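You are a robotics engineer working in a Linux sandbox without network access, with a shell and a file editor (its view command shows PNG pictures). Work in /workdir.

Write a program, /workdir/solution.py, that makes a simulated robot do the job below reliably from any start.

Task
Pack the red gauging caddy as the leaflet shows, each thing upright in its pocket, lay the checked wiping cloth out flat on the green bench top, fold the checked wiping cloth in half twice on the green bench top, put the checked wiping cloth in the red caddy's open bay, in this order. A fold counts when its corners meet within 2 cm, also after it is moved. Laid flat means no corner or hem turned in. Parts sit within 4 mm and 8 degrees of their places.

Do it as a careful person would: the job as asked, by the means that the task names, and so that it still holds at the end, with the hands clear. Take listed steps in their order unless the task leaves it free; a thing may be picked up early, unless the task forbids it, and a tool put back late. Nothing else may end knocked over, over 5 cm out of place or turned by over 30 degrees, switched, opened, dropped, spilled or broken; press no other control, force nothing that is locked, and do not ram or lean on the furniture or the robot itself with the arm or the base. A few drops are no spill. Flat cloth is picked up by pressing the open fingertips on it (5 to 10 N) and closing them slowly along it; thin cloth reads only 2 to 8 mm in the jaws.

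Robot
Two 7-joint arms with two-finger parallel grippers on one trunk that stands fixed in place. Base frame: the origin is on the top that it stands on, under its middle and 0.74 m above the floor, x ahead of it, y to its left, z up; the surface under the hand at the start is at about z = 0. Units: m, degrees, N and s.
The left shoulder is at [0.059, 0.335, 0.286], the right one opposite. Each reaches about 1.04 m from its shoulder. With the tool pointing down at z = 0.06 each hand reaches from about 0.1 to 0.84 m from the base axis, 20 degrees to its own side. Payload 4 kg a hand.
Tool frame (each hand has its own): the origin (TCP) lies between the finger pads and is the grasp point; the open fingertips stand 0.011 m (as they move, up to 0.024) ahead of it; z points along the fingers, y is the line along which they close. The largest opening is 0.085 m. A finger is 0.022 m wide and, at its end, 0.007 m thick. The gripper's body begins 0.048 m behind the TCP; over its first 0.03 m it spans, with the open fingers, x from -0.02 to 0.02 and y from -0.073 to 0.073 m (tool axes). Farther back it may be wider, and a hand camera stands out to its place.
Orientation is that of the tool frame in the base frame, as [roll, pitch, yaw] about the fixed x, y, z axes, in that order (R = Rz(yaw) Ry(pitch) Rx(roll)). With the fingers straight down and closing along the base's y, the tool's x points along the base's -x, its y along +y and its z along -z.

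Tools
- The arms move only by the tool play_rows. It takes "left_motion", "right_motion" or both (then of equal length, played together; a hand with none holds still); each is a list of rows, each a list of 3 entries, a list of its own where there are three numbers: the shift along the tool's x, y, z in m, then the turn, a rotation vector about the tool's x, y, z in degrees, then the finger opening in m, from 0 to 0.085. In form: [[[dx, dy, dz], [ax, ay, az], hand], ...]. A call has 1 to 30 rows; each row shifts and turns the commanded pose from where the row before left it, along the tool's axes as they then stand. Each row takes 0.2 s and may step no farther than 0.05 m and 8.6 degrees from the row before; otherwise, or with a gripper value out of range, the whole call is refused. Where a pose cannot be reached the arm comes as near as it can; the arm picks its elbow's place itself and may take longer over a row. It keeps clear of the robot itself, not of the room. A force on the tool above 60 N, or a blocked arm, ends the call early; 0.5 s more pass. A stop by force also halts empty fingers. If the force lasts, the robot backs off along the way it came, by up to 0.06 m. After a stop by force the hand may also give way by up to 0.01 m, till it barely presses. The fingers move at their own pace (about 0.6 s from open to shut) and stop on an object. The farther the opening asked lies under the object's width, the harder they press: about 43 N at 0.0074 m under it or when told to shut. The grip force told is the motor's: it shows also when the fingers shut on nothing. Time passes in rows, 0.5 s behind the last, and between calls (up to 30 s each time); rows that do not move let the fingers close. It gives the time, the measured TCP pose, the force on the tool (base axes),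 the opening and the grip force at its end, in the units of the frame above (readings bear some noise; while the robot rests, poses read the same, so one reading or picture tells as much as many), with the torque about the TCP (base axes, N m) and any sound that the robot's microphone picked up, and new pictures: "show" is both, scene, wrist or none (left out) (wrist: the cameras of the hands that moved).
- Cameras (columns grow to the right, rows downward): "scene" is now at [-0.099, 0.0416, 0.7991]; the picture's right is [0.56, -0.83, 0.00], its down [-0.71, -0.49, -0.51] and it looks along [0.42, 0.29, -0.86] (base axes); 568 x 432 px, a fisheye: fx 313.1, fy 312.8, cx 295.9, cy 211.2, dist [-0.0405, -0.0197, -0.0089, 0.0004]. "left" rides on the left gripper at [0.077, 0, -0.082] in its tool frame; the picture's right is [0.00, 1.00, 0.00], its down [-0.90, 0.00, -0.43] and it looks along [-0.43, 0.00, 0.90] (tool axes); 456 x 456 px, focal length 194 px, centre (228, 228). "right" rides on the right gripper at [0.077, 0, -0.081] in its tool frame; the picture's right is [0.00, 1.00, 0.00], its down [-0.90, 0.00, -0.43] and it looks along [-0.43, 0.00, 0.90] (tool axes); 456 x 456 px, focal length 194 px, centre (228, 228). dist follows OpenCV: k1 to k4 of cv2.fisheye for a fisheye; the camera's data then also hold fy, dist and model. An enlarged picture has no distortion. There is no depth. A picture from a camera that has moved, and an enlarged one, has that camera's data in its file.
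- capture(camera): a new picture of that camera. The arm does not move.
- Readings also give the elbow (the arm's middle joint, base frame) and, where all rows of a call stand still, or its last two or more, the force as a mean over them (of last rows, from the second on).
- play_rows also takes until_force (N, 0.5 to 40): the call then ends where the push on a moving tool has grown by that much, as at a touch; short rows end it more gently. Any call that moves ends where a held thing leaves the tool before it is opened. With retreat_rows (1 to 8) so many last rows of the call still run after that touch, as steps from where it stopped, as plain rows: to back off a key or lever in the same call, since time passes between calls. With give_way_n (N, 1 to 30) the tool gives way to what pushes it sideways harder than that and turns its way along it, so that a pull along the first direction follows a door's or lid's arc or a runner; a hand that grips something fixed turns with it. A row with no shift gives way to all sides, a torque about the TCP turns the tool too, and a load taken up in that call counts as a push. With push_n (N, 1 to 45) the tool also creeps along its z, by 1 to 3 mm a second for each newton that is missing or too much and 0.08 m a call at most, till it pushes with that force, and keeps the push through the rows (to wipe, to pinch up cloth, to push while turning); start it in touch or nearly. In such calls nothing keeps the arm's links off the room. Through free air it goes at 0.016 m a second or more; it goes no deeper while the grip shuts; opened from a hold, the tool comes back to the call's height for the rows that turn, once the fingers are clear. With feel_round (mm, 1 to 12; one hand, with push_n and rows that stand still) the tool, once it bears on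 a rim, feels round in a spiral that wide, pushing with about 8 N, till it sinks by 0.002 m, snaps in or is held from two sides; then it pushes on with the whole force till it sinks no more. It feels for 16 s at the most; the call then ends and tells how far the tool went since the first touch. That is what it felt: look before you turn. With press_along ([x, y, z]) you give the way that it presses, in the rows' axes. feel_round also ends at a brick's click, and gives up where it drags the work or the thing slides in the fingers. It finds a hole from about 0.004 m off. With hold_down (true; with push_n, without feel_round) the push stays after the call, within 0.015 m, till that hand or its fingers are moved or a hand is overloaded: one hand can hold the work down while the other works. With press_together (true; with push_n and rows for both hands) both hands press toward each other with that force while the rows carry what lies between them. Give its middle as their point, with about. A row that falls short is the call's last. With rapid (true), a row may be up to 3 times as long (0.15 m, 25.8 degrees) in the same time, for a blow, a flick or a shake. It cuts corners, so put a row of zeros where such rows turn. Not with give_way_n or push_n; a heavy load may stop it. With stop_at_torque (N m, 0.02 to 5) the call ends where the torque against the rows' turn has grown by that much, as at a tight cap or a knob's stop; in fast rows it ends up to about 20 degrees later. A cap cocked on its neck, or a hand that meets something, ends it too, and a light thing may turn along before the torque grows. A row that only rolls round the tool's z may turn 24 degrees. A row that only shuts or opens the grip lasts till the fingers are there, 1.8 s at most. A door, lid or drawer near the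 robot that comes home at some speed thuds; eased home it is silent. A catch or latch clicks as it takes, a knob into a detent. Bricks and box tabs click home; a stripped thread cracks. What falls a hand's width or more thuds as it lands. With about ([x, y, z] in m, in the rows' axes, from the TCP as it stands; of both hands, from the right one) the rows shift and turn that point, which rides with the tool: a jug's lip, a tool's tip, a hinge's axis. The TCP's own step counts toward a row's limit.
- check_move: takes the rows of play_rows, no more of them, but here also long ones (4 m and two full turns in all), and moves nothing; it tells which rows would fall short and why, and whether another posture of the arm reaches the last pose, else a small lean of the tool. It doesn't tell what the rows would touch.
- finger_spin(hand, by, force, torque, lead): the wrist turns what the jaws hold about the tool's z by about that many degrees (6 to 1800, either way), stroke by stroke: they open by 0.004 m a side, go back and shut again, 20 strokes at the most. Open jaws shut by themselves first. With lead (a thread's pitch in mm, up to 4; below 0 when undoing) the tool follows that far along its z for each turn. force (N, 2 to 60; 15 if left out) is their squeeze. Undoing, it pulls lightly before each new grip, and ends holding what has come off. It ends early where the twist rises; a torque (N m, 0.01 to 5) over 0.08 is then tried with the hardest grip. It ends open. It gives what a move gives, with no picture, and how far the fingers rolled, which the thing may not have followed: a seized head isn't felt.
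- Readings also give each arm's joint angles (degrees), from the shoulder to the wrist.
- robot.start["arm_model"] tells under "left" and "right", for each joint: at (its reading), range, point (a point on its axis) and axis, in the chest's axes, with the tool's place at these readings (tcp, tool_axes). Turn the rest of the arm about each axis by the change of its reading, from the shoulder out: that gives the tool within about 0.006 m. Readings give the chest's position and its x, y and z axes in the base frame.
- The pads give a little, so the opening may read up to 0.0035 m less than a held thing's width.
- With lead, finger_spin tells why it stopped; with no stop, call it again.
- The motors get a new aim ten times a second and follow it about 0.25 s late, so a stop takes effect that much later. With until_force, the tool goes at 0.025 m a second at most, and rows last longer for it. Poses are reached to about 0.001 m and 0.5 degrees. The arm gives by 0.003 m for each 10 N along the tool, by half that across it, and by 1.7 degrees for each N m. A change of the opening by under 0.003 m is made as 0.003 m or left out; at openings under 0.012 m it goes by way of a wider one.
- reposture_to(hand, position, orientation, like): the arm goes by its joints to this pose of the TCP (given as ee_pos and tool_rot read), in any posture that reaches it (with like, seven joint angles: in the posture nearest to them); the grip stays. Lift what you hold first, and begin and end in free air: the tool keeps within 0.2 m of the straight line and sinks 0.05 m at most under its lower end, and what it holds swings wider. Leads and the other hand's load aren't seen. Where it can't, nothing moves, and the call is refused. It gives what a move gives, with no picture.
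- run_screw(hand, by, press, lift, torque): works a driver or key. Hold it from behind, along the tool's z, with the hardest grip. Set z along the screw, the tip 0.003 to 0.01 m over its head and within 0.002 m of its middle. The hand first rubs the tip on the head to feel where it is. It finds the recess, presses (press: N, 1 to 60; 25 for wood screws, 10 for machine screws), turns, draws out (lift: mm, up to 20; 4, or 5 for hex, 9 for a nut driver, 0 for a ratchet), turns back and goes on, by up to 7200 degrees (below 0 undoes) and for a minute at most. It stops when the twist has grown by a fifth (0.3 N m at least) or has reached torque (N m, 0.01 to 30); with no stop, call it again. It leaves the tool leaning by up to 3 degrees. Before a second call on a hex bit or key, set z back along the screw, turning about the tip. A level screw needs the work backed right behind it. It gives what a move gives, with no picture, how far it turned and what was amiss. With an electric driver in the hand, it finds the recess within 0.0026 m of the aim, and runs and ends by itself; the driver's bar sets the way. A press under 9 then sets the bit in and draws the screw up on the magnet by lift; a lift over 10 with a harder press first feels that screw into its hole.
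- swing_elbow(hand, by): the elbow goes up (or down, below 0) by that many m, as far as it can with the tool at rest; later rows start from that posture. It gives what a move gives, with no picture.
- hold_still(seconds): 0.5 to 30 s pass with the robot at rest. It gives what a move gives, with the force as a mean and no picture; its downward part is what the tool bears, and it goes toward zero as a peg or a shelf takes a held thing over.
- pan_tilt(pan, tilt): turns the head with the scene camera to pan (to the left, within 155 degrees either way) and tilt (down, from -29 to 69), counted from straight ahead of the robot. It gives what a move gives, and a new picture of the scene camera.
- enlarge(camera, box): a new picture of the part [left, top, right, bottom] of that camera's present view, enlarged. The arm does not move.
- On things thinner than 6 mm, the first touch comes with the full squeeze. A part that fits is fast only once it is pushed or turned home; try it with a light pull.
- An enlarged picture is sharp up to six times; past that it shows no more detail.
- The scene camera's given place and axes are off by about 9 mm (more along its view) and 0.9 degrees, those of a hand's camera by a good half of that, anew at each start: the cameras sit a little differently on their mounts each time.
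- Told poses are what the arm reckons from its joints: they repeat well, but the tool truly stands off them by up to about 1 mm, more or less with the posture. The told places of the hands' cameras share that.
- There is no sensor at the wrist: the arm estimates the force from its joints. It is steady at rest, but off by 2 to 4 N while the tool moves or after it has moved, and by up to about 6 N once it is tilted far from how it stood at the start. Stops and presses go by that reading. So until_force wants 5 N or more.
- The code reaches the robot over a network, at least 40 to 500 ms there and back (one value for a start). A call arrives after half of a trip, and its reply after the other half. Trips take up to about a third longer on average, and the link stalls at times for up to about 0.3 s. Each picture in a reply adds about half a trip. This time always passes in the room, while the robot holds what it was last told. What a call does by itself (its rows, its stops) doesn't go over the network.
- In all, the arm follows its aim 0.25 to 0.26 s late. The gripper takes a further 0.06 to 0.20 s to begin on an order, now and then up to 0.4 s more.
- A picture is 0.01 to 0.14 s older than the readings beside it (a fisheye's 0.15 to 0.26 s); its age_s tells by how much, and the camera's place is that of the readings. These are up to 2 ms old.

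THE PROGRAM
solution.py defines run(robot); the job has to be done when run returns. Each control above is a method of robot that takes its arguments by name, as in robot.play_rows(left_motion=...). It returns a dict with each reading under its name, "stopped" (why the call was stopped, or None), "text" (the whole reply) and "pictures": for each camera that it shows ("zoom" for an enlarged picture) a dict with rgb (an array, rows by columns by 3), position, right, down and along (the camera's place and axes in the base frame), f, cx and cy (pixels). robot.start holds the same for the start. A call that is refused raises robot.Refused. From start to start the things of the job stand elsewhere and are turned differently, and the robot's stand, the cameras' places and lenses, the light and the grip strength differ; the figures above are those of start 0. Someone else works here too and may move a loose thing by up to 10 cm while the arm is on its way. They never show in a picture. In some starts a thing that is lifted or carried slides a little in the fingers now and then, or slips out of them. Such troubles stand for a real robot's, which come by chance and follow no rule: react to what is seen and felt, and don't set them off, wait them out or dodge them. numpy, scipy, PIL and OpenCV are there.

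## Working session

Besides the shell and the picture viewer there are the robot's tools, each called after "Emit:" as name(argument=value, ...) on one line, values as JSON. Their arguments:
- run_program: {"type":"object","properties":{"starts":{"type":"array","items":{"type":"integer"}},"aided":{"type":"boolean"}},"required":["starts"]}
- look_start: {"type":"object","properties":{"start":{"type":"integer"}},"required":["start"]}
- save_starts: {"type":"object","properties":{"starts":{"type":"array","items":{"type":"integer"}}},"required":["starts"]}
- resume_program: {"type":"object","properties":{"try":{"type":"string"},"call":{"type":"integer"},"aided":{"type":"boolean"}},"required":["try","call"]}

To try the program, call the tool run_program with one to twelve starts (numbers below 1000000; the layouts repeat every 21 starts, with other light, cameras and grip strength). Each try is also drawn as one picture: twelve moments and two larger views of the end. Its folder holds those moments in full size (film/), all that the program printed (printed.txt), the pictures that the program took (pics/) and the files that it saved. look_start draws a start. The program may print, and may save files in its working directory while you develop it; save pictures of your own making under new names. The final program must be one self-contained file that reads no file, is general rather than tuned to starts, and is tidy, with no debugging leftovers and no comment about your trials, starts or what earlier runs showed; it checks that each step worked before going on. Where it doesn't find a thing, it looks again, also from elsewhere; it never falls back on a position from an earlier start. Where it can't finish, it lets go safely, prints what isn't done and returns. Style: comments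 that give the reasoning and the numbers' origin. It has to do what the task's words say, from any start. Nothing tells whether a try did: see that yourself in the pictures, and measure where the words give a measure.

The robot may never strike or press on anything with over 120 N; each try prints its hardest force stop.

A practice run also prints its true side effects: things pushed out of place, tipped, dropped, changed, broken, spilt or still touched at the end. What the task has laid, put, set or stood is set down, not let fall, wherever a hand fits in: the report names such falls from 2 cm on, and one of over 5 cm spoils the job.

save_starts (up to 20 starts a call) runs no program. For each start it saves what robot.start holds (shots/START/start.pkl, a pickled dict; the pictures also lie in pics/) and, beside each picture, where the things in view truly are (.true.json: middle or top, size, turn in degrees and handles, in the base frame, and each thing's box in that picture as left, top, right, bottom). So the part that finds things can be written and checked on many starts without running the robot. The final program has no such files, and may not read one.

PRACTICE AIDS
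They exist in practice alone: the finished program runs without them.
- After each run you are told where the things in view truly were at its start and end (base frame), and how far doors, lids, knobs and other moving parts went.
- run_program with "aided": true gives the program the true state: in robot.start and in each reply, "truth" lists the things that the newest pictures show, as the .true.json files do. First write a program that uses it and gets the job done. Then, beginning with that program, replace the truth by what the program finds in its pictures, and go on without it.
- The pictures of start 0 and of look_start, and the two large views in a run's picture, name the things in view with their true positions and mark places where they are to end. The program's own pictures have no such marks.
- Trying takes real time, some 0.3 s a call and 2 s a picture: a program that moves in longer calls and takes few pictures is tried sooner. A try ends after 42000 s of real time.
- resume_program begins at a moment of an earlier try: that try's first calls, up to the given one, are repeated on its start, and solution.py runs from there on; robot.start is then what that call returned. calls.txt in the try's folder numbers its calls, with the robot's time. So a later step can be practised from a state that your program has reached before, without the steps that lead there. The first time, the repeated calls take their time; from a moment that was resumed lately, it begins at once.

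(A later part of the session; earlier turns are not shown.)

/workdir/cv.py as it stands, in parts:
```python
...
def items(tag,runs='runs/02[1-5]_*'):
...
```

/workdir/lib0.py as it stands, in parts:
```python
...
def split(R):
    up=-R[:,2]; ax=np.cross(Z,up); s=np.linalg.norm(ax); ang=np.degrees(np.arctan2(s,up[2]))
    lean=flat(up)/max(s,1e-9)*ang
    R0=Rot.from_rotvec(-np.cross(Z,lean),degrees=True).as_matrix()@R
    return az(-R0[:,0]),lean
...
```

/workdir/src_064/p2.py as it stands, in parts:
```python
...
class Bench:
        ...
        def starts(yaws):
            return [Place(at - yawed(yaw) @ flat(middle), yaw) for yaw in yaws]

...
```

```bash
cd /workdir; cmp solution.py final_064.py && echo same
cat > /tmp/c.py <<'EOF'
import numpy as np, itertools
C={213:[[0.327, 0.427, 0.005], [0.319, 0.432, 0.012], [0.331, 0.428, 0.008], [0.33, 0.43, 0.007]],
214:[[0.323, 0.428, 0.005], [0.321, 0.438, 0.01], [0.332, 0.434, 0.008], [0.327, 0.433, 0.007]],
215:[[0.323, 0.428, 0.005], [0.323, 0.426, 0.012], [0.334, 0.423, 0.007], [0.329, 0.43, 0.007]],
216:[[0.324, 0.427, 0.005], [0.32, 0.434, 0.011], [0.331, 0.429, 0.008], [0.327, 0.431, 0.006]],
217:[[0.331, 0.425, 0.005], [0.325, 0.433, 0.01], [0.336, 0.427, 0.006], [0.334, 0.433, 0.005]],
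218:[[0.324, 0.427, 0.005], [0.323, 0.421, 0.014], [0.336, 0.417, 0.005], [0.331, 0.429, 0.006]],
219:[[0.325, 0.425, 0.005], [0.317, 0.431, 0.012], [0.33, 0.427, 0.008], [0.328, 0.427, 0.007]],
220:[[0.327, 0.428, 0.005], [0.318, 0.438, 0.012], [0.332, 0.431, 0.007], [0.331, 0.435, 0.006]],
221:[[0.332, 0.421, 0.005], [0.326, 0.423, 0.011], [0.335, 0.416, 0.006], [0.334, 0.428, 0.005]],
222:[[0.323, 0.427, 0.005], [0.317, 0.434, 0.012], [0.331, 0.429, 0.008], [0.326, 0.431, 0.007]],
223:[[0.324, 0.427, 0.005], [0.316, 0.432, 0.012], [0.33, 0.427, 0.007], [0.329, 0.429, 0.006]],
224:[[0.328, 0.427, 0.005], [0.321, 0.431, 0.011], [0.333, 0.426, 0.007], [0.332, 0.43, 0.007]]}
for k,c in C.items():
    c=np.array(c); print(k, round(1000*max(np.linalg.norm(a-b) for a,b in itertools.combinations(c,2)),1))
EOF
python /tmp/c.py; for s in 213 214 215 216 217 218 219 220 221 222 223 224; do echo $s $(cat runs/064_start$s/printed.txt | head -5) $(wc -l < runs/064_start$s/calls.txt); done
```

```text
same
213 13.3
214 11.9
215 12.4
216 12.4
217 13.2
218 16.3
219 14.2
220 16.4
221 12.4
222 15.4
223 15.7
224 13.6
213 The job is done. 310
214 The job is done. 309
215 The job is done. 317
216 The job is done. 299
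217 The job is done. 335
218 The job is done. 313
219 The job is done. 307
220 The job is done. 305
221 The job is done. 333
222 The job is done. 308
223 The job is done. 302
224 The job is done. 302
```

View /workdir/runs/064_start223/film.png

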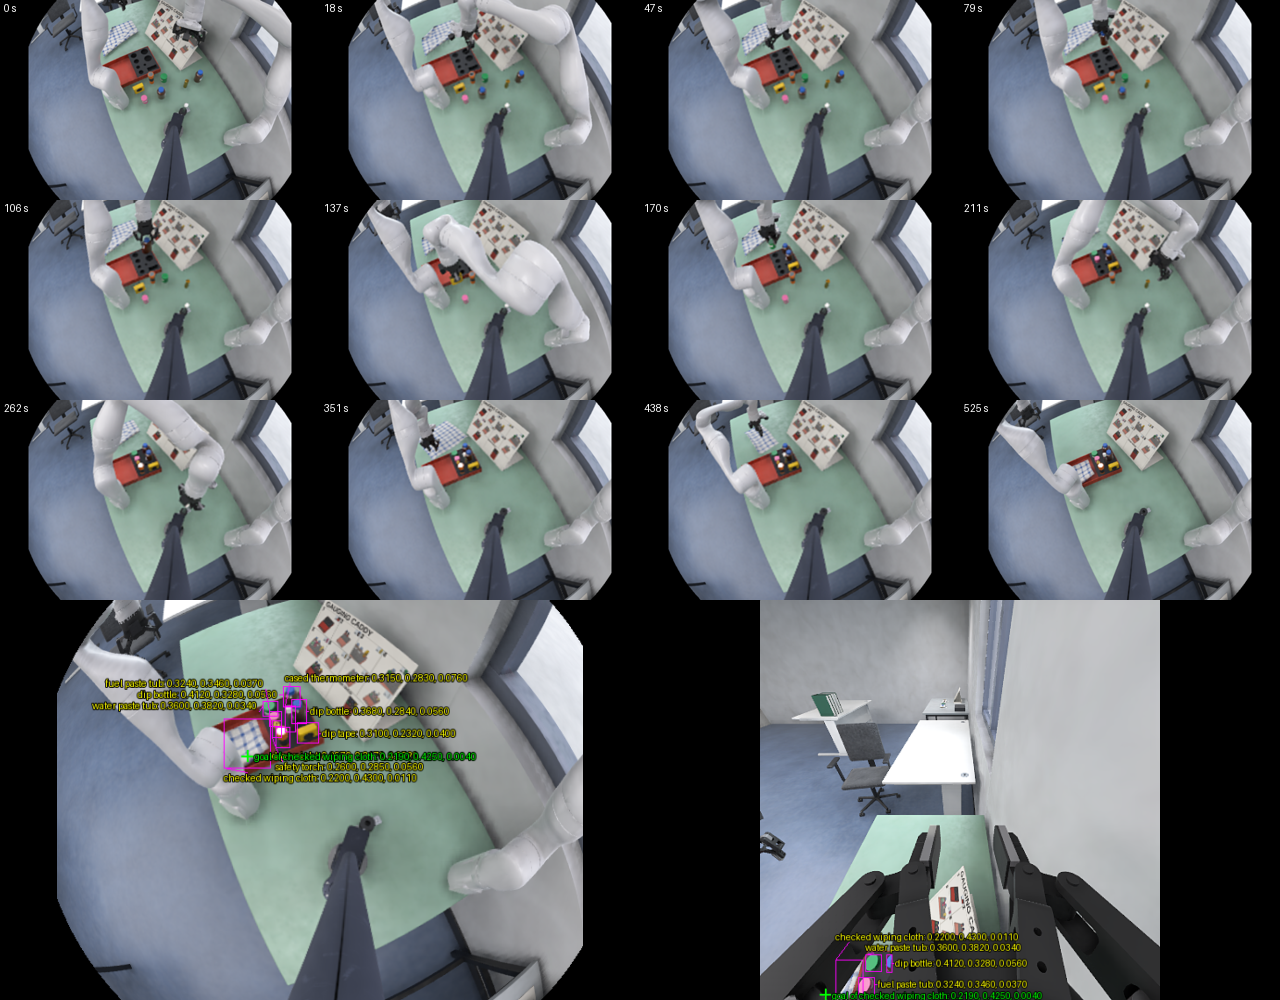

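```bash
cd /workdir; cut -c1-110 runs/064_start223/calls.txt | tail -125 | grep -n -i "capture\|enlarge" ; ls runs/064_start223/pics | grep png | tail -40 | tr '\n' ' '; cat src/p9.py
```

```text
3:180 272.2 s capture
4:181 272.5 s enlarge
9:186 280.4 s capture
10:187 280.7 s enlarge
12:189 285.0 s capture
13:190 285.3 s enlarge
20:197 297.2 s capture
21:198 297.5 s enlarge
36:213 331.6 s capture
37:214 331.9 s enlarge
39:216 333.8 s capture
40:217 334.1 s enlarge
45:222 346.5 s capture
46:223 346.8 s enlarge
53:230 358.3 s capture
54:231 358.6 s enlarge
61:238 370.0 s capture
62:239 370.3 s enlarge
64:241 373.0 s capture
65:242 373.3 s enlarge
71:248 389.9 s capture
72:249 390.2 s enlarge
77:254 403.5 s capture
78:255 403.8 s enlarge
86:263 433.8 s capture
87:264 434.1 s enlarge
94:271 449.1 s capture
95:272 449.4 s enlarge
104:281 474.6 s capture
105:282 474.9 s enlarge
112:289 489.8 s capture
113:290 490.1 s enlarge
123:300 520.6 s capture
124:301 520.9 s enlarge
190_left.png 191_zoom.png 197_left.png 198_zoom.png 201_left.png 202_zoom.png 210_left.png 211_zoom.png 217_left.png 218_zoom.png 220_left.png 221_zoom.png 229_left.png 230_zoom.png 247_left.png 248_zoom.png 250_left.png 251_zoom.png 256_left.png 257_zoom.png 265_left.png 266_zoom.png 274_left.png 275_zoom.png 277_left.png 278_zoom.png 285_right.png 286_zoom.png 291_right.png 292_zoom.png 301_left.png 302_zoom.png 310_left.png 311_zoom.png 321_left.png 322_zoom.png 329_left.png 330_zoom.png 342_left.png 343_zoom.png 

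# ---------------------------------------------------------------- the job

class Job(Packer, Folder):
    """The task's steps in their order; each is checked before the next begins."""

    def __init__(self, rig):
        super().__init__(rig)
        self.to_do = ["pack the caddy", "lay the cloth flat", "fold the cloth twice", "put the cloth in the bay"]

    def do(self):
        self.get_bearings()
        self.pack()
        self.to_do.pop(0)
        self.park("right")
        view = self.spread()
        self.to_do.pop(0)
        view, yaw = self.fold_again(*self.fold_once(view))
        self.to_do.pop(0)
        self.stow(view, yaw)
        if not self.is_stowed():
            raise GiveUp("the folded cloth does not lie flat in the bay")
        self.to_do.pop(0)

    def finish(self):
        """Set down whatever a hand still holds, and take both hands away."""
        rig = self.rig
        if self.held:
            thing, grip = self.held
            self.set_down(thing, grip, grip.on(thing))
        pinching = [hand for hand in HANDS if rig.asked[hand] == 0 and rig.width(hand) > 0.001]
        for hand in pinching:
            point = rig.pose(hand)[0]
            rig.move(hand, [(flat(point) + UP * min(point[2], 0.045), None, None)], step=0.02, until_force=6.0)
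        for hand in pinching:
            self.unpinch(hand)
        if self.room and self.room.caddy:
            for hand in HANDS:
                self.park(hand)


def run(robot):
    job = Job(Rig(robot))
    for part in (job.do, job.finish):
        try:
            part()
        except Exception as trouble:  # whatever it is, the hands must still let go
            print("Stopped: %s." % trouble)
    print("Not done: %s." % "; ".join(job.to_do) if job.to_do else "The job is done.")
```

```bash
cd /workdir; cat > t60.py <<'EOF'
import sys, glob, os, re
from PIL import Image, ImageDraw
batch=sys.argv[1]; starts=sys.argv[2:]
S=250
rows=[]
for s in starts:
    d=f'runs/{batch}_start{s}/pics'
    fs=sorted(glob.glob(d+'/*.png'), key=lambda f:int(os.path.basename(f).split('_')[0]))
    names=[os.path.basename(f) for f in fs]
    kinds=[n.split('_')[1][:-4] for n in names]
    zooms=[i for i in range(1,len(fs)) if kinds[i]=='zoom']
    lastright=max(i for i,k in enumerate(kinds) if k=='right')
    i=lastright
    while kinds[i] in('right','zoom'): i-=1
    before=[z for z in zooms if z<=i+1 and kinds[z-1]=='left']
    after=[z for z in zooms if z>lastright+1]
    rows.append([(s,fs[z]) for z in before[-2:]+[after[0]]+after[-3:]])
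im=Image.new('RGB',(S*6,S*len(rows)))
for r,row in enumerate(rows):
    for c,(s,f) in enumerate(row):
        p=Image.open(f).convert('RGB'); p.thumbnail((S,S)); im.paste(p,(c*S,r*S))
        ImageDraw.Draw(im).text((c*S+3,r*S+3),f'{s} {os.path.basename(f)}',fill='yellow')
im.save('/tmp/a.png' if len(sys.argv)<2 else f'/tmp/m{starts[0]}.png')
EOF
python t60.py 064 213 214 215 216 217 218; python t60.py 064 219 220 221 222 223 224
```

```text
(no output)
```

View /tmp/m213.png

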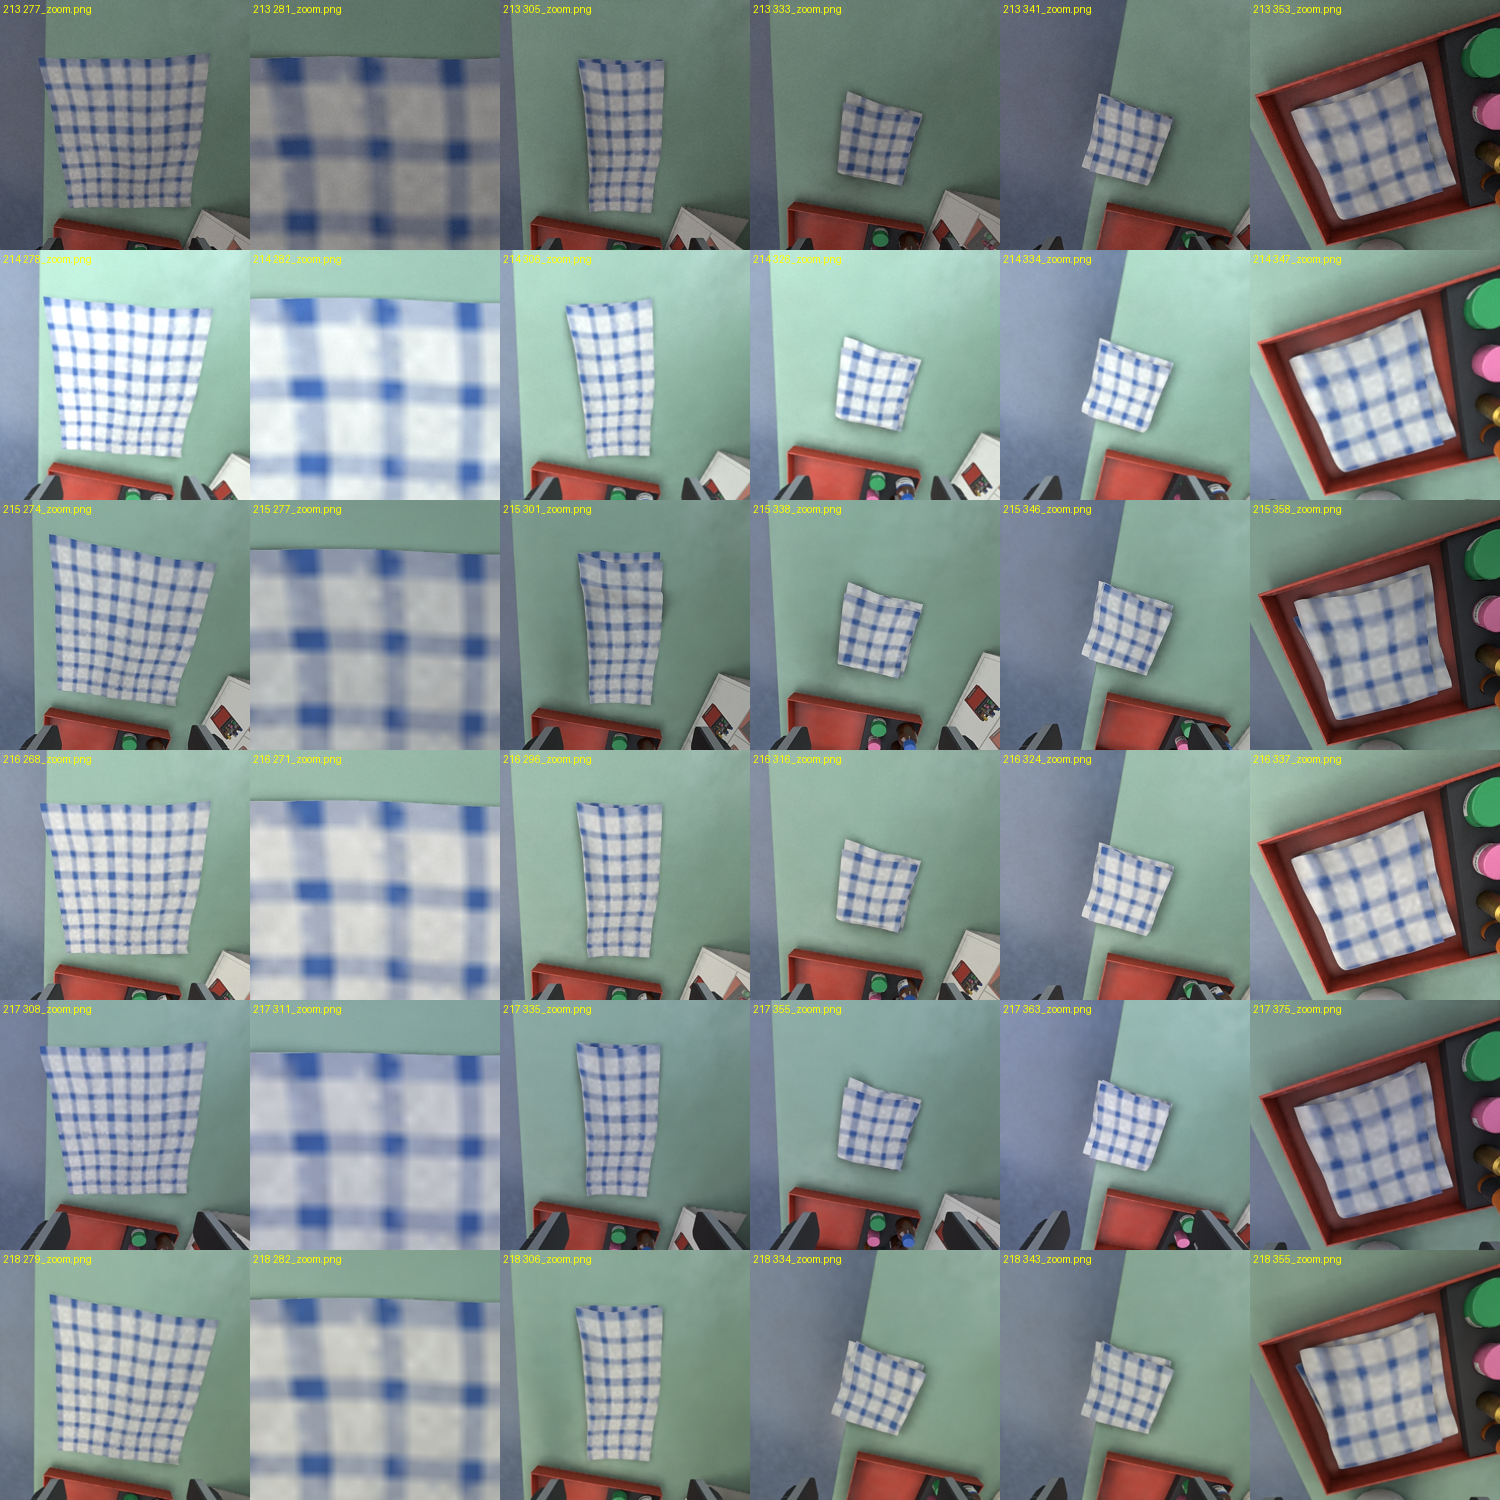

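View /tmp/m219.png

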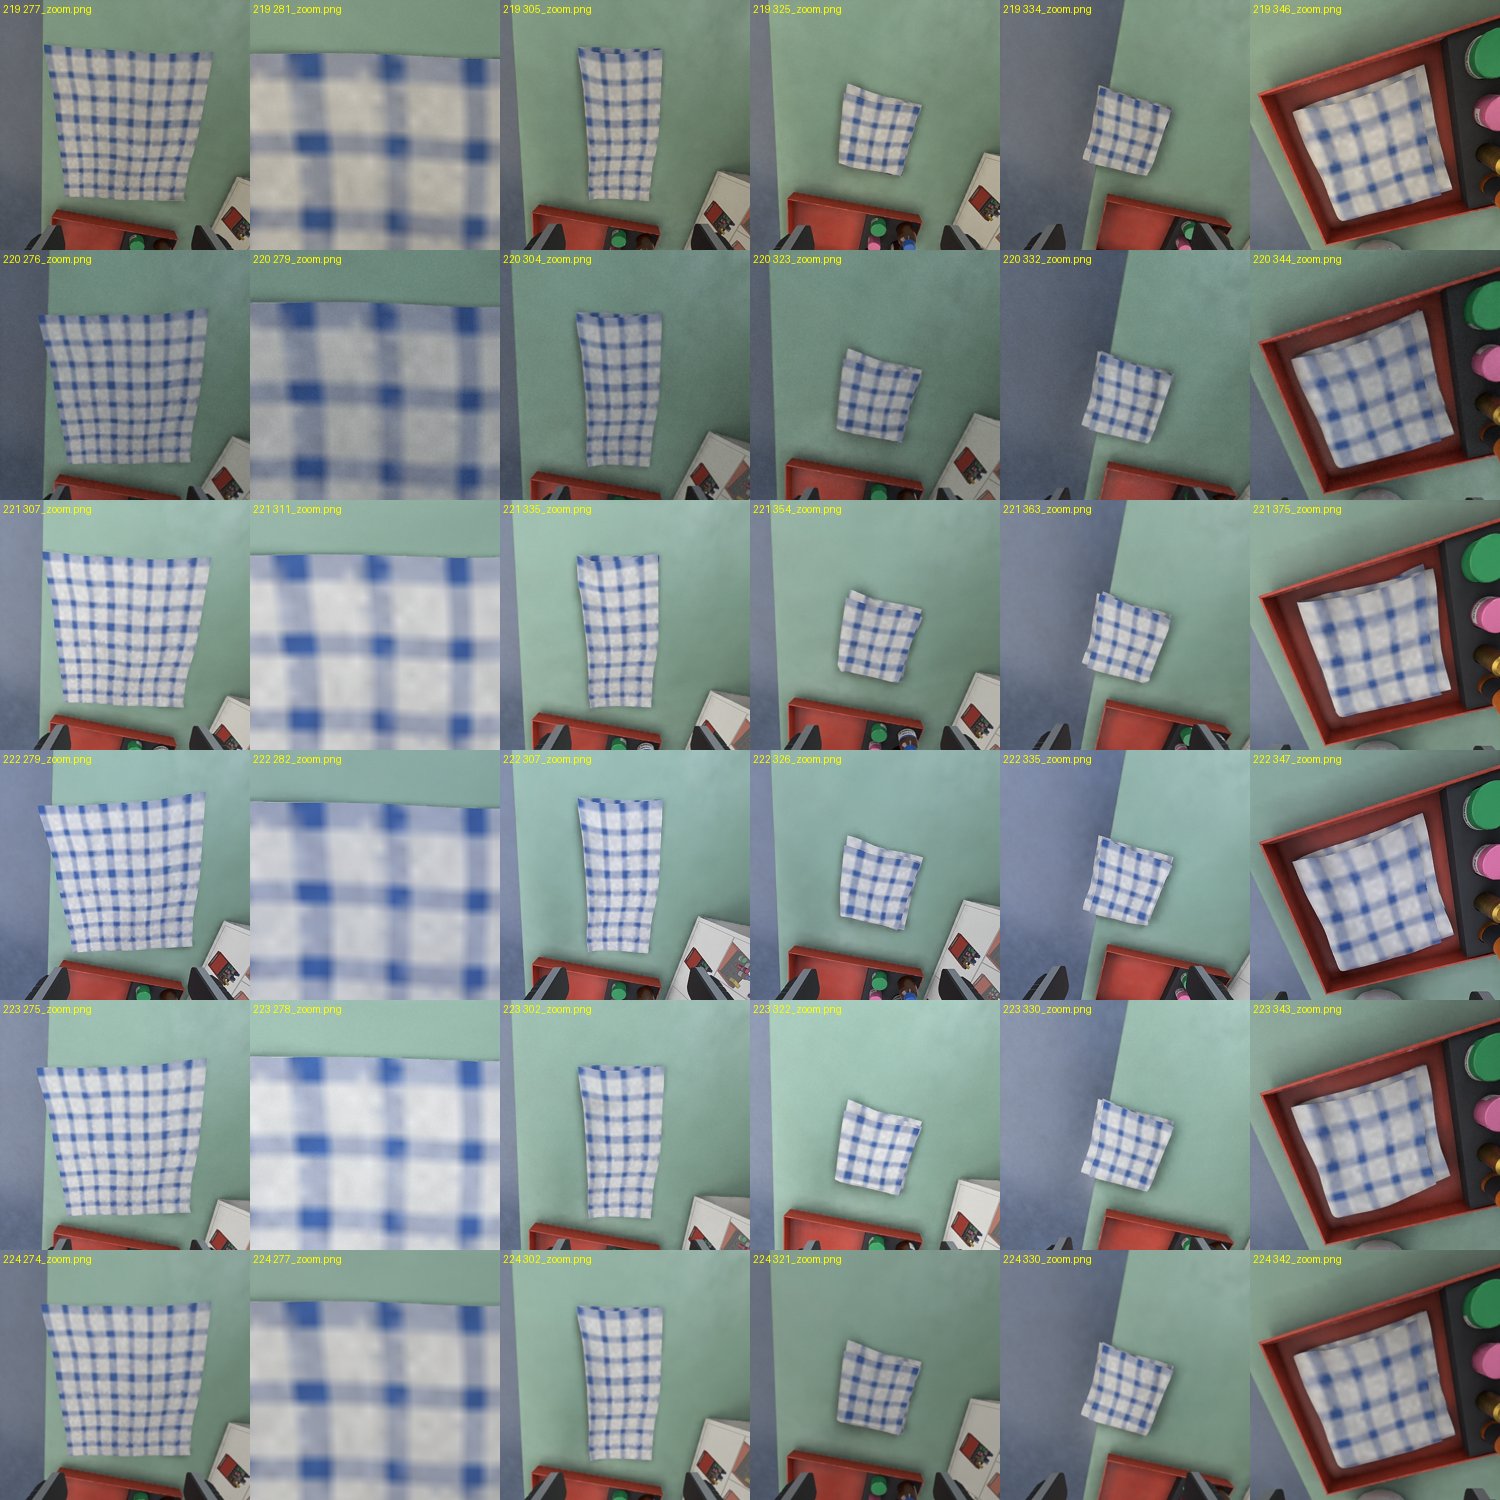

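```bash
cd /workdir; cat src/p5.py | sed -n 1,77p; sed -n 140,260p src/p5.py
```

```text
# ---------------------------------------------------------------- laying the cloth flat

def fingers_at(point, rot, opening=0.0):
    """The TCP that puts the fingertips at a point, their lower edge at its height.
    They are 0.022 wide."""
    return point - rot[:, 2] * fingertip(opening) + UP * 0.011 * abs(rot[2, 0])


def heading_across(point, line, wish=180):
    """The left hand's heading with the jaws closing along a line; of the two,
    the one whose last joint stands nearer to `wish`."""
    return min((bearing(line) - 90, bearing(line) + 90), key=lambda h: abs(wrist_turn("left", point, h) - wish))


ONE_RIDGE = (0.0012, 0.0045)  # what the jaws read on one pinched-up layer


class Spreader(Worker):
    """Finds the cloth and lays it flat, with the left hand: the right one reaches
    only the cloth's nearest hem."""

    turned = None  # the large flap that was laid back last

    def spot_at(self, beyond, inside, height=0.0):
        """A point that far beyond the caddy and that far inside the bench's free edge."""
        bench = self.room.bench
        return bench.at(self.room.caddy.at @ bench.u + CADDY_SIZE[0] / 2 + beyond, bench.edge - inside, height)

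    def look_down(self, centre, turn=0):
        """A view from 0.4 above. The picture's short way lies along the bench, and
        its free part's middle is 0.043 beside the camera's aim."""
        rig, heading = self.rig, self.room.bench.yaw + 195 + turn
        turn = wrist_turn("left", centre, heading)
        self.travel("left", *self.viewpoint("left", centre + towards(heading) * 0.043, 0.4, turn), OPEN)
        return ClothView(rig.look_closely("left", rig.look("left"), centre + rings((0.24, 0))), centre, self.room)

    def see_cloth(self, centre):
        """A view with the cloth in its middle. Where it is not near the expected
        place, the hand turns, and then searches the bench's free side."""
        places = [centre, centre] + [self.spot_at(beyond, 0.2) for beyond in (0.2, 0.4, -0.45)]
        for centre, turn in zip(places, (0, -40, 0, 0, 0)):
            view = self.look_down(centre, turn)
            if view.area and length(view.middle - centre) > 0.05:
                view = self.look_down(view.middle)
            if len(view.outline) > 200:
                self.room.bench.note_edge(view.bench_edge())
                return view
        raise GiveUp("the cloth was not found")

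    def land(self, hand, point, rot, opening):
        """Set the open fingertips down on the cloth until they bear with 5 N."""
        if not self.travel(hand, fingers_at(flat(point) + UP * 0.05, rot, opening), rot, opening):
            raise GiveUp("the cloth is out of the %s hand's reach" % hand)
        self.rig.move(hand, [(fingers_at(flat(point) + UP * 0.009, rot, opening), rot, None)])
        self.rig.move(hand, [(fingers_at(flat(point) - UP * 0.006, rot, opening), rot, None)], until_force=5.0)

    def pinch(self, hand, point, rot, opening):
        """Press the fingertips on the cloth and shut them slowly; gives what they read."""
        self.land(hand, point, rot, opening)
        self.rig.jaws(hand, [opening, *np.arange(opening, 0.011, -0.009), 0], push_n=6,
                      press_along=(rot.T @ -UP).tolist())
        return self.rig.width(hand)

    def unpinch(self, hand):
        """Cloth clings to jaws that open by less than 0.035."""
        self.rig.jaws(hand, [0.04] * 3)
        self.rig.move(hand, [(self.rig.pose(hand)[0] + UP * 0.05, None, None)], step=0.015)

    def slide(self, point, line, legs, opening=OPEN):
        """Press both fingertips on the cloth, along a line, and take it through
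        legs of a place and a turn. It clings to the pads more than to the bench."""
        heading = heading_across(point, line, 180 - legs[-1][1] / 2)
        self.land("left", point, attitude(heading), opening)
        height = self.rig.pose("left")[0][2]
        self.rig.move("left", [(flat(place) + UP * height, attitude(heading + turn), None) for place, turn in legs],
        self.rig.move("left", [(begin, rot, None)])
        self.rig.move("left", [(end, rot, None), (end + UP * 0.04, rot, None)], step=0.015)

    def plough(self, outward, edge):
        """Wipe open a hem that is turned in, from its narrow end on. The strip is about
        as wide as what the cloth lacks, and the fingers come down just inside it."""
        for point, lack in sorted(edge, key=lambda station: station[1]):
            self.smooth(point - outward * (max(lack, 0.02) + 0.02), outward, OPEN, lean=2.5)

    def spread(self):
        """Open the turned-in corners, the largest first, at a spot with room all round.
        A large one drags the cloth by some 0.06 as it opens, so it starts farther off."""
        centre, yaw, pinched, brushed = self.spot_at(0.234, 0.19), self.room.bench.yaw + 22, 0, 0
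        for attempt in range(14):
            view = self.see_cloth(centre)
            sheet = view.sheet()
            flaps, centre = view.flaps(sheet), sheet.at
            large = any(flap.large for flap in flaps)
            outward, edge = view.turned_in(sheet, -self.turned.home_hems[1]) if self.turned else (None, [])
            # In its middle a flat cloth lacks up to 0.009, as it is not quite square.
            hem_in = any(lack > 0.013 for _, lack in edge[1:2])
            if not flaps and not hem_in:
                break
            spot = self.spot_at(0.234, 0.19) if large else self.spot_at(0.224, 0.23)
            # The fingers press along the diagonal without flaps.
            line = left_of(unit(flaps[0].home - sheet.at)) if flaps else outward
            if large and (attempt == 0 or length(sheet.at - spot) > 0.02 or abs(yaw - sheet.yaw) > 6):
                # The cloth lags in a turn. It ends with the crease's pointed end ahead,
                # which lays that corner low; a curled one would keep the hem turned in.
                turn = yaw - sheet.yaw + np.clip(0.4 * (yaw - sheet.yaw), -6, 6)
                ahead = yawed(yaw - sheet.yaw) @ flaps[0].home_hems[0]
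                self.slide(sheet.at, line, [(spot - ahead * 0.04, turn), (spot, turn)])
                centre = spot
            elif length(sheet.at - spot) > 0.04:
                self.slide(sheet.at, line, [(spot, 0)])
                centre = spot
            elif large:
                self.turn_back(flaps[0], pinched)
                pinched, self.turned = pinched + 1, flaps[0]
            elif hem_in:
                self.plough(outward, edge)
            else:
                self.brush_out(flaps[0], brushed)
                brushed += 1
        else:
            raise GiveUp("the cloth does not lie flat")
        if pinched:
            # The crease has left wrinkles at its pointed end; a short tow draws them out.
            pointed = self.turned.home + self.turned.home_hems[0] * SIDE
            corner = min(sheet.world(CORNERS * SIDE / 2), key=lambda corner: length(corner - pointed))
            outward = unit(corner - sheet.at)
            self.slide(corner - outward * 0.056, left_of(outward), [(corner - outward * 0.031, 0)], 0.04)
            view = self.see_cloth(sheet.at)
        return view
```

```bash
cd /workdir; cat src/p6.py; head -3 runs/064_start217/calls.txt; ls runs/064_start217 
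```

```text
# ---------------------------------------------------------------- folding and stowing

# The first fold: the pinches' way as pairs of how far they are across the bench
# and how high. The cloth hangs free from 0.155 on.
HANGING = ((-0.01, 0.04), (-0.06, 0.11), (-0.11, 0.155), (-0.135, 0.155))
# Laying it down, with a third figure for how far the hands have rolled over with it.
LAYING = ((-0.135, 0.143), (-0.085, 0.133), (-0.04, 0.11, 0.4), (0, 0.07, 0.8), (0.028, 0.033, 1), (0.04, 0.016, 1))
LEAVING = ((0.052, 0.036, 0.8), (0.04, 0.05))
# The pinched ridge stays standing; a pass of the open fingers lays it over.
BRUSHING = ((0.028, 0.009), (0.08, 0.009), (0.08, 0.06))
ROLL = {"left": 35, "right": 18}
# The pinches lie this far inside their hems, and a little to the upper half's side.
HEM_INSET, MID_SHIFT = {"left": 0.0125, "right": 0.021}, -0.002
# Where the right hand just reaches the near hem: beyond the caddy, inside the bench's edge.
HEM_SPOT = (0.073, 0.216)
# The second fold: the share of the way, the height, the tool's pitch, twist and roll, and a
# shift toward the first crease. Pitch and twist make the gripped edge's long free end flop
# forward. The shift lands that end outside the crease, so it cannot tuck under, and the roll
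# keeps the hems in the air until the shift is taken back.
PAGE_TURN = ((0.02, 0.016, 45, 2, 0, 0), (0.07, 0.03, 85, 15, 0, 0), (0.165, 0.045, 115, 25, 0, 0),
             (0.29, 0.075, 135, 25, 0, 0), (0.395, 0.105, 140, 25, 0, 0), (0.51, 0.122, 135, 25, 0, 0),
             (0.64, 0.12, 125, 12, 0, 0.011), (0.775, 0.1, 120, 0, 5, 0.032), (0.875, 0.075, 120, -4, 20, 0.04),
             (0.95, 0.05, 120, 0, 20, 0.019), (0.985, 0.03, 120, 0, 10, 0.003), (1, 0.018, 120, 0, 0, 0))
# Lifting the packet off the bench by an edge: its way inward, its height, and the tool's pitch.
HANG_RISE = ((0.002, 0.018, 45), (0.01, 0.038, 80), (0.028, 0.06, 90), (0.055, 0.087, 90), (0.09, 0.112, 90),
             (0.115, 0.16, 90), (0.1, 0.22, 90))
# Into the bay: how far the fingertips are toward its outer wall from its middle, and how high.
STOWING = ((0.174, 0.22), (0.164, 0.185), (0.104, 0.165), (0.046, 0.125), (-0.004, 0.07), (-0.048, 0.016))
PAGE_GRIP, STOW_GRIP = 0.05, 0.018
TWO_LAYERS = 0.0019  # the jaws read 0.0015 on one layer and 0.0023 or more on two


class Folder(Spreader):
    """Folds the flat cloth twice and lays it in the bay."""

    def place_sheet(self, view):
        """Slide the flat cloth until the right hand reaches the middle of its near hem.
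        The fingers lead by 0.07: a flat cloth that is turned on the spot rucks up."""
        bench, goal = self.room.bench, self.spot_at(*HEM_SPOT)
        for _ in range(7):
            sheet = view.sheet()
            if not view.fills(sheet, SHEET):
                view = self.spread()
                continue
            turn = np.clip(sheet.yaw - bench.yaw, 3, 20) + bench.yaw - sheet.yaw
            shift = goal + towards(sheet.yaw + turn) * SIDE / 2 - sheet.at
            if abs(shift @ bench.u) < 0.008 and abs(shift @ bench.v) < 0.014 and abs(turn) < 5:
                return view, sheet
            lead = unit(shift) * 0.07
            self.slide(sheet.at + lead, left_of(lead), [(sheet.at + shift + yawed(turn) @ lead, 1.6 * turn)])
            view = self.see_cloth(sheet.at + shift)
        raise GiveUp("the cloth could not be laid flat within reach of both hands")

    def pinch_hem(self, hand, sheet, sides, rot):
        """Pinch up the middle of the far hem (left hand) or the near one (right), and give
        that place, or None. The hand's camera finds it by the checks, to 0.001."""
        rig, end = self.rig, 1 if hand == "left" else -1
        middle = Place(sheet.world([end * SIDE / 2, 0, 0.002]), sheet.yaw)
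        checks = patch((-0.004 * end, -0.055 * end), (-CHECK, CHECK), 0, 20)
        for _ in range(2):
            self.travel(hand, fingers_at(middle.at, rot) - rot[:, 2] * 0.12, rot, OPEN)
            close = rig.look_closely(hand, rig.look(hand), middle.world(checks * 1.3))
            better, agreement = match_checks(TopView(close, middle.at, 0.1, 0.0005), middle, checks, sides)
            middle = better if agreement > 0.5 else middle
            point = flat(middle.world([-end * HEM_INSET[hand], MID_SHIFT, 0]))
            if 0.0017 < self.pinch(hand, point, rot, 0.038) < 0.006:
                if hand == "left" or not self.is_lopsided(middle, sides):
                    return point
            self.undo_pinch(hand)
        return None

    def is_lopsided(self, middle, sides):
        """Whether the right hand's ridge is off the near hem's middle. By their checks, a good
        one draws in 0.013 of the half that will lie below, and 0.017 or more of the other."""
        rig, drawn = self.rig, []
        point, rot = rig.pose("right")
        ridge = Place(middle.world(middle.local(point + rot[:, 2] * fingertip(0)) * [0, 1, 0]), middle.yaw)
        picture = rig.look_closely("right", rig.look("right"), flat(point) + rings((0.11, 0)))
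        view = TopView(picture, ridge.at, 0.13, 0.0005)
        for side, usual in ((1, 0.013), (-1, 0.02)):
            checks = patch((0.004, 0.045), (side * 0.04, side * 0.1), 0, 20)
            half, agreement = match_checks(view, Place(ridge.world([0, -side * usual, 0]), ridge.yaw), checks, sides)
            drawn.append(0.07 - side * ridge.local(half.world([0, side * 0.07, 0]))[1] if agreement > 0.5 else usual)
        return drawn[0] > drawn[1] - 0.003

    def undo_pinch(self, hand):
        """Opening while they press, the fingertips draw the ridge flat again."""
        rot = self.rig.pose(hand)[1]
        self.rig.jaws(hand, np.arange(0.012, 0.05, 0.009), push_n=6, press_along=(rot.T @ -UP).tolist())
        self.rig.move(hand, [(self.rig.pose(hand)[0] + UP * 0.05, None, None)], step=0.015)

    def hem_attitudes(self, yaw, lean):
        """Both hands lean toward the robot, to reach; their cameras are on the far side."""
        return [attitude(yaw + 180, -towards(yaw) * angle) for angle in (18, lean)]

    def pinch_hems(self, view):
        """Both hands' pinches: their places, and how far the right hand leans."""
        for _ in range(3):
            view, sheet = self.place_sheet(view)
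            near = sheet.world([0.016 - SIDE / 2, 0, 0])
            lean = next((angle for angle in range(38, 48) for rot in self.hem_attitudes(sheet.yaw, angle)[1:]
                         if in_reach("right", fingers_at(near, rot), rot)), 48)
            left_rot, right_rot = self.hem_attitudes(sheet.yaw, lean)
            sides = view.blue_sides(sheet)
            far = self.pinch_hem("left", sheet, sides, left_rot)
            if far is not None:
                near = self.pinch_hem("right", sheet, sides, right_rot)
                if near is not None:
                    return far, near, lean
                self.undo_pinch("left")
                self.park("right")
            view = self.see_cloth(sheet.at)
        raise GiveUp("the cloth could not be pinched for its first fold")

    def hang_and_lay(self, far, near, lean):
        """Lift the pinches until the halves hang side by side, and lay them down
        sideways. They then match by their own weight."""
        rig, bench = self.rig, self.room.bench
        span, yaw = length(far - near) - 0.002, bearing(far - near)
        spot, spot_yaw = self.spot_at(0.085, 0.225), bench.yaw + 10

        def go(stations, step, opening, shares=itertools.repeat(1)):
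            ways = {hand: [] for hand in HANDS}
            for (across, height, *rolled), share in zip(stations, shares):
                point = near + (spot - near) * share + towards(spot_yaw + 90) * across + UP * height
                heading = yaw + (spot_yaw - yaw) * share
                rots = self.hem_attitudes(heading, lean + (44 - lean) * share + 3 * sum(rolled))
                for hand, rot, out in zip(HANDS, rots, (span, 0)):
                    rot = tilted(towards(heading + 90) * ROLL[hand] * sum(rolled)) @ rot
                    ways[hand].append((fingers_at(point + towards(heading) * out, rot), rot, opening))
            rig.play(rig.rows(ways, step, 8))

        go(HANGING, 0.02, 0.0, shares=(0, 0.5, 1, 1))
        go(LAYING, 0.012, 0.0)
        go(LAYING[-1:] * 4, 0.02, 0.04)
        go(LEAVING, 0.015, 0.04)
        go(BRUSHING, 0.012, 0.04)
        self.park("right")
        return self.see_cloth(Place(spot, spot_yaw).world([0.14, -0.035, 0])), spot_yaw

    def iron(self, view, yaw):
        """Wipe out a wave in the strip, with the fingertips astride it. It would keep
        the upper layer short, and out of the jaws for the second fold."""
        for lane in (-0.05, 0.05, 0):
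            strip = view.folded(STRIP, yaw)
            if not view.is_wavy(strip):
                break
            self.smooth(strip.world([0.07, lane, 0]), towards(strip.yaw), OPEN, first=0.04)
            view = self.see_cloth(strip.at)
        return view

    def fold_once(self, view):
        """The first fold, along the bench. Gives a view of the strip and its yaw."""
        view, yaw = self.hang_and_lay(*self.pinch_hems(view))
        view = self.iron(view, yaw)
        if not view.fills(view.folded(STRIP, yaw), STRIP):
            raise GiveUp("the cloth's first fold is not neat")
        return view, yaw

    def slide_folded(self, view, size, yaw, goal):
        """Slide and turn the folded cloth, which lies at about that yaw, to a place. On the
        way to the bench's edge it turns while it is still 0.05 inside."""
        bench = self.room.bench
        for _ in range(5):
            place = view.folded(size, yaw)
            turn, shift = wrap(goal.yaw - place.yaw), goal.at - place.at
            # Every slide shifts the layers a little, so the limits are wide.
            if abs(turn) < 8 and -0.005 < shift @ bench.v < 0.004 and abs(shift @ bench.u) < 0.02:
                return view, place
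            legs = [(goal.at, turn)]
            if abs(turn) > 20:
                # The packet swings on by 2 degrees as it goes over the edge.
                turn -= 2 * (size == PACKET)
                legs = [(goal.at - bench.v * 0.05 + bench.u * 0.025 * (size == STRIP), turn), (goal.at, turn)]
            self.slide(place.at, towards(place.yaw), legs)
            view, yaw = self.see_cloth(goal.at), goal.yaw
        raise GiveUp("the folded cloth could not be slid into place")

    def on_edge(self, point, inward):
        """Where the fingertips belong on a line across the bench's edge: so far
        outside that the lower finger, 0.022 wide, just misses the bench."""
        bench = self.room.bench
        clear = bench.edge + 0.0005 + 0.011 * abs(inward @ bench.u)
        return point + inward * (clear - point @ bench.v) / (inward @ bench.v)

    def grip_overhang(self, point, inward, pitch, opening):
        """Take all layers by their faces where they jut over the bench's edge, with the
        tool nearly level. Gives the tool's heading, or None if it holds one layer or none."""
        rig, heading = self.rig, heading_across(point, inward)
        rot = attitude(heading, inward * (pitch - 90))
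        grip = fingers_at(point, rot)
        outside = grip - inward * 0.035
        self.travel("left", outside + UP * 0.1, rot, opening)
        rig.move("left", [(outside + UP * height, rot, None) for height in (0.05, 0, -0.004)])
        rig.move("left", [(grip - UP * 0.004, rot, None)], step=0.02)
        rig.move("left", [(grip - UP * 0.002, rot, 0.04), (grip, rot, 0.02)] + [(grip, rot, 0.0)] * 4)
        if TWO_LAYERS < rig.width("left") < 0.015:
            return heading
        way_out = [(outside, rot, None), (outside + UP * 0.1, rot, None)]
        rig.move("left", [(grip, rot, opening)] * 3 + way_out, step=0.02)
        return None

    def fold_again(self, view, yaw):
        """Slide the strip's far end over the bench's edge, take it there, and turn it
        like a page until its corners lie on those of the other end."""
        rig, bench = self.rig, self.room.bench
        # 0.025 of overhang stands out stiffly; from 0.03 on it droops. The lower
        # layer juts out 0.007 farther than the upper one.
        goal = Place(self.spot_at(0.179, SIDE / 2 - 0.018), bench.yaw + 90)
        for _ in range(3):
            view, strip = self.slide_folded(view, STRIP, yaw, goal)
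            inward, spine = -towards(strip.yaw), towards(strip.yaw + 90)
            lying = strip.world([0.005 - SIDE / 2, 0.004 - STRIP[1] / 2 + PAGE_GRIP, 0])
            start = self.on_edge(lying, inward)
            heading = self.grip_overhang(start + UP * 0.002, inward, 15, 0.06)
            if heading is not None:
                break
            view, yaw = self.iron(self.see_cloth(goal.at), goal.yaw), goal.yaw
        else:
            raise GiveUp("the cloth could not be gripped for its second fold")
        # The jaws hold what lies beyond their tips, and that much they stop short.
        end = lying - spine * 0.0025 - inward * (SIDE - length(start - lying) + 0.001)
        way = []
        for share, height, pitch, twist, roll, aside in PAGE_TURN:
            rot = tilted(spine * roll) @ attitude(heading + twist, inward * (pitch - 90))
            way.append((fingers_at(start + (end - start) * share + spine * aside + UP * height, rot), rot, None))
        rig.move("left", way, step=0.015)
        point, rot = rig.pose("left")
        back = point - rot[:, 2] * 0.045
        rig.move("left", [(point, rot, 0.038)] * 3 + [(back, rot, None), (back + UP * 0.04, rot, None)], step=0.015)
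        view = self.see_cloth(strip.world([-SIDE / 4, 0, 0]))
        if not view.fills(view.folded(PACKET, strip.yaw), PACKET):
            raise GiveUp("the cloth's second fold is not neat")
        return view, strip.yaw

    def stow(self, view, yaw):
        """Take the packet by its four long hems, so that its layers cannot shift, let
        it hang, and draw it in over the bay's outer wall, which keeps it flat."""
        rig, bench, caddy = self.rig, self.room.bench, self.room.caddy
        # The hems are staggered by up to 0.02, and the shortest must be in the jaws too.
        goal = Place(self.spot_at(0.154, PACKET[0] / 2 - 0.028), bench.yaw + 180)
        for _ in range(3):
            view, packet = self.slide_folded(view, PACKET, yaw, goal)
            inward = towards(packet.yaw + 90)
            start = self.on_edge(packet.world([-STOW_GRIP, 0, 0]), inward)
            heading = self.grip_overhang(start + UP * 0.004, inward, 12, 0.065)
            if heading is not None:
                break
            view, yaw = self.see_cloth(goal.at), goal.yaw
        else:
            raise GiveUp("the folded cloth could not be gripped")
        way = []
        for gone, height, pitch in HANG_RISE:
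            rot = attitude(heading, inward * (pitch - 90))
            way.append((fingers_at(start + inward * gone + UP * height, rot), rot, None))
        rig.move("left", way, step=0.015)
        heading += wrap(caddy.yaw + 180 - packet.yaw)
        bay, outward = caddy.world(BAY_MIDDLE), towards(caddy.yaw + 90)
        tips = [bay + bench.u * STOW_GRIP + outward * out + UP * height for out, height in STOWING]
        rots = [attitude(heading, lean_to_reach("left", tip + UP * fingertip(0))) for tip in tips]
        way = [(fingers_at(tip, rot), rot, None) for tip, rot in zip(tips, rots)]
        rig.move("left", [(way[0][0] + bench.u * 0.11 - outward * 0.03, rots[0], None)] + way[:2], step=0.025)
        rig.move("left", way[2:], step=0.013)
        # As the jaws open the hand gives way, so that the inner finger stays put.
        point, rot = rig.pose("left")
        free = point + UP * 0.003 + outward * 0.016
        rig.move("left", [(point + outward * 0.007, rot, 0.018)] + [(free, rot, 0.036)] * 3
                 + [(free + UP * 0.08, rot, None)], step=0.012)

    def is_stowed(self):
        """Whether cloth covers a packet's worth of the bay's red floor, and none of its rim."""
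        rig, caddy = self.rig, self.room.caddy
        bay = caddy.world(BAY_MIDDLE)
        self.travel("left", *self.viewpoint("left", bay, 0.33), OPEN)
        view = TopView(rig.look_closely("left", rig.look("left"), bay + rings((0.15, 0))), bay, 0.2, 0.001, 0.015)
        cloth = view.seen & (view.warm < 0.12) & (view.green > -0.08) & (view.green < 0.065) & (view.light > -0.8)
        # Where red blends into green there is a thin grey line, which is no cloth.
        cloth = view.opened(cloth, 0.008)
        floor = caddy.world(BAY_MIDDLE + patch((-0.095, 0.095), (-0.095, 0.095), 0.015, 40))
        walls = [((-0.1, 0.1), (0.1, 0.1)), ((-0.1, -0.1), (-0.08, 0.1)), ((0.1, 0.1), (-0.08, 0.1))]
        rim = caddy.world(BAY_MIDDLE + np.vstack([patch(xs, ys, CADDY_SIZE[2], 20) for xs, ys in walls]))
        return view.read(cloth, floor).mean() * 0.19 ** 2 > 0.8 * (SIDE / 2) ** 2 and view.read(cloth, rim).mean() < 0.2
1 1.1 s play_rows
2 4.7 s play_rows
3 5.4 s play_rows
calls.txt
film
film.png
pics
printed.txt
solution.py
```

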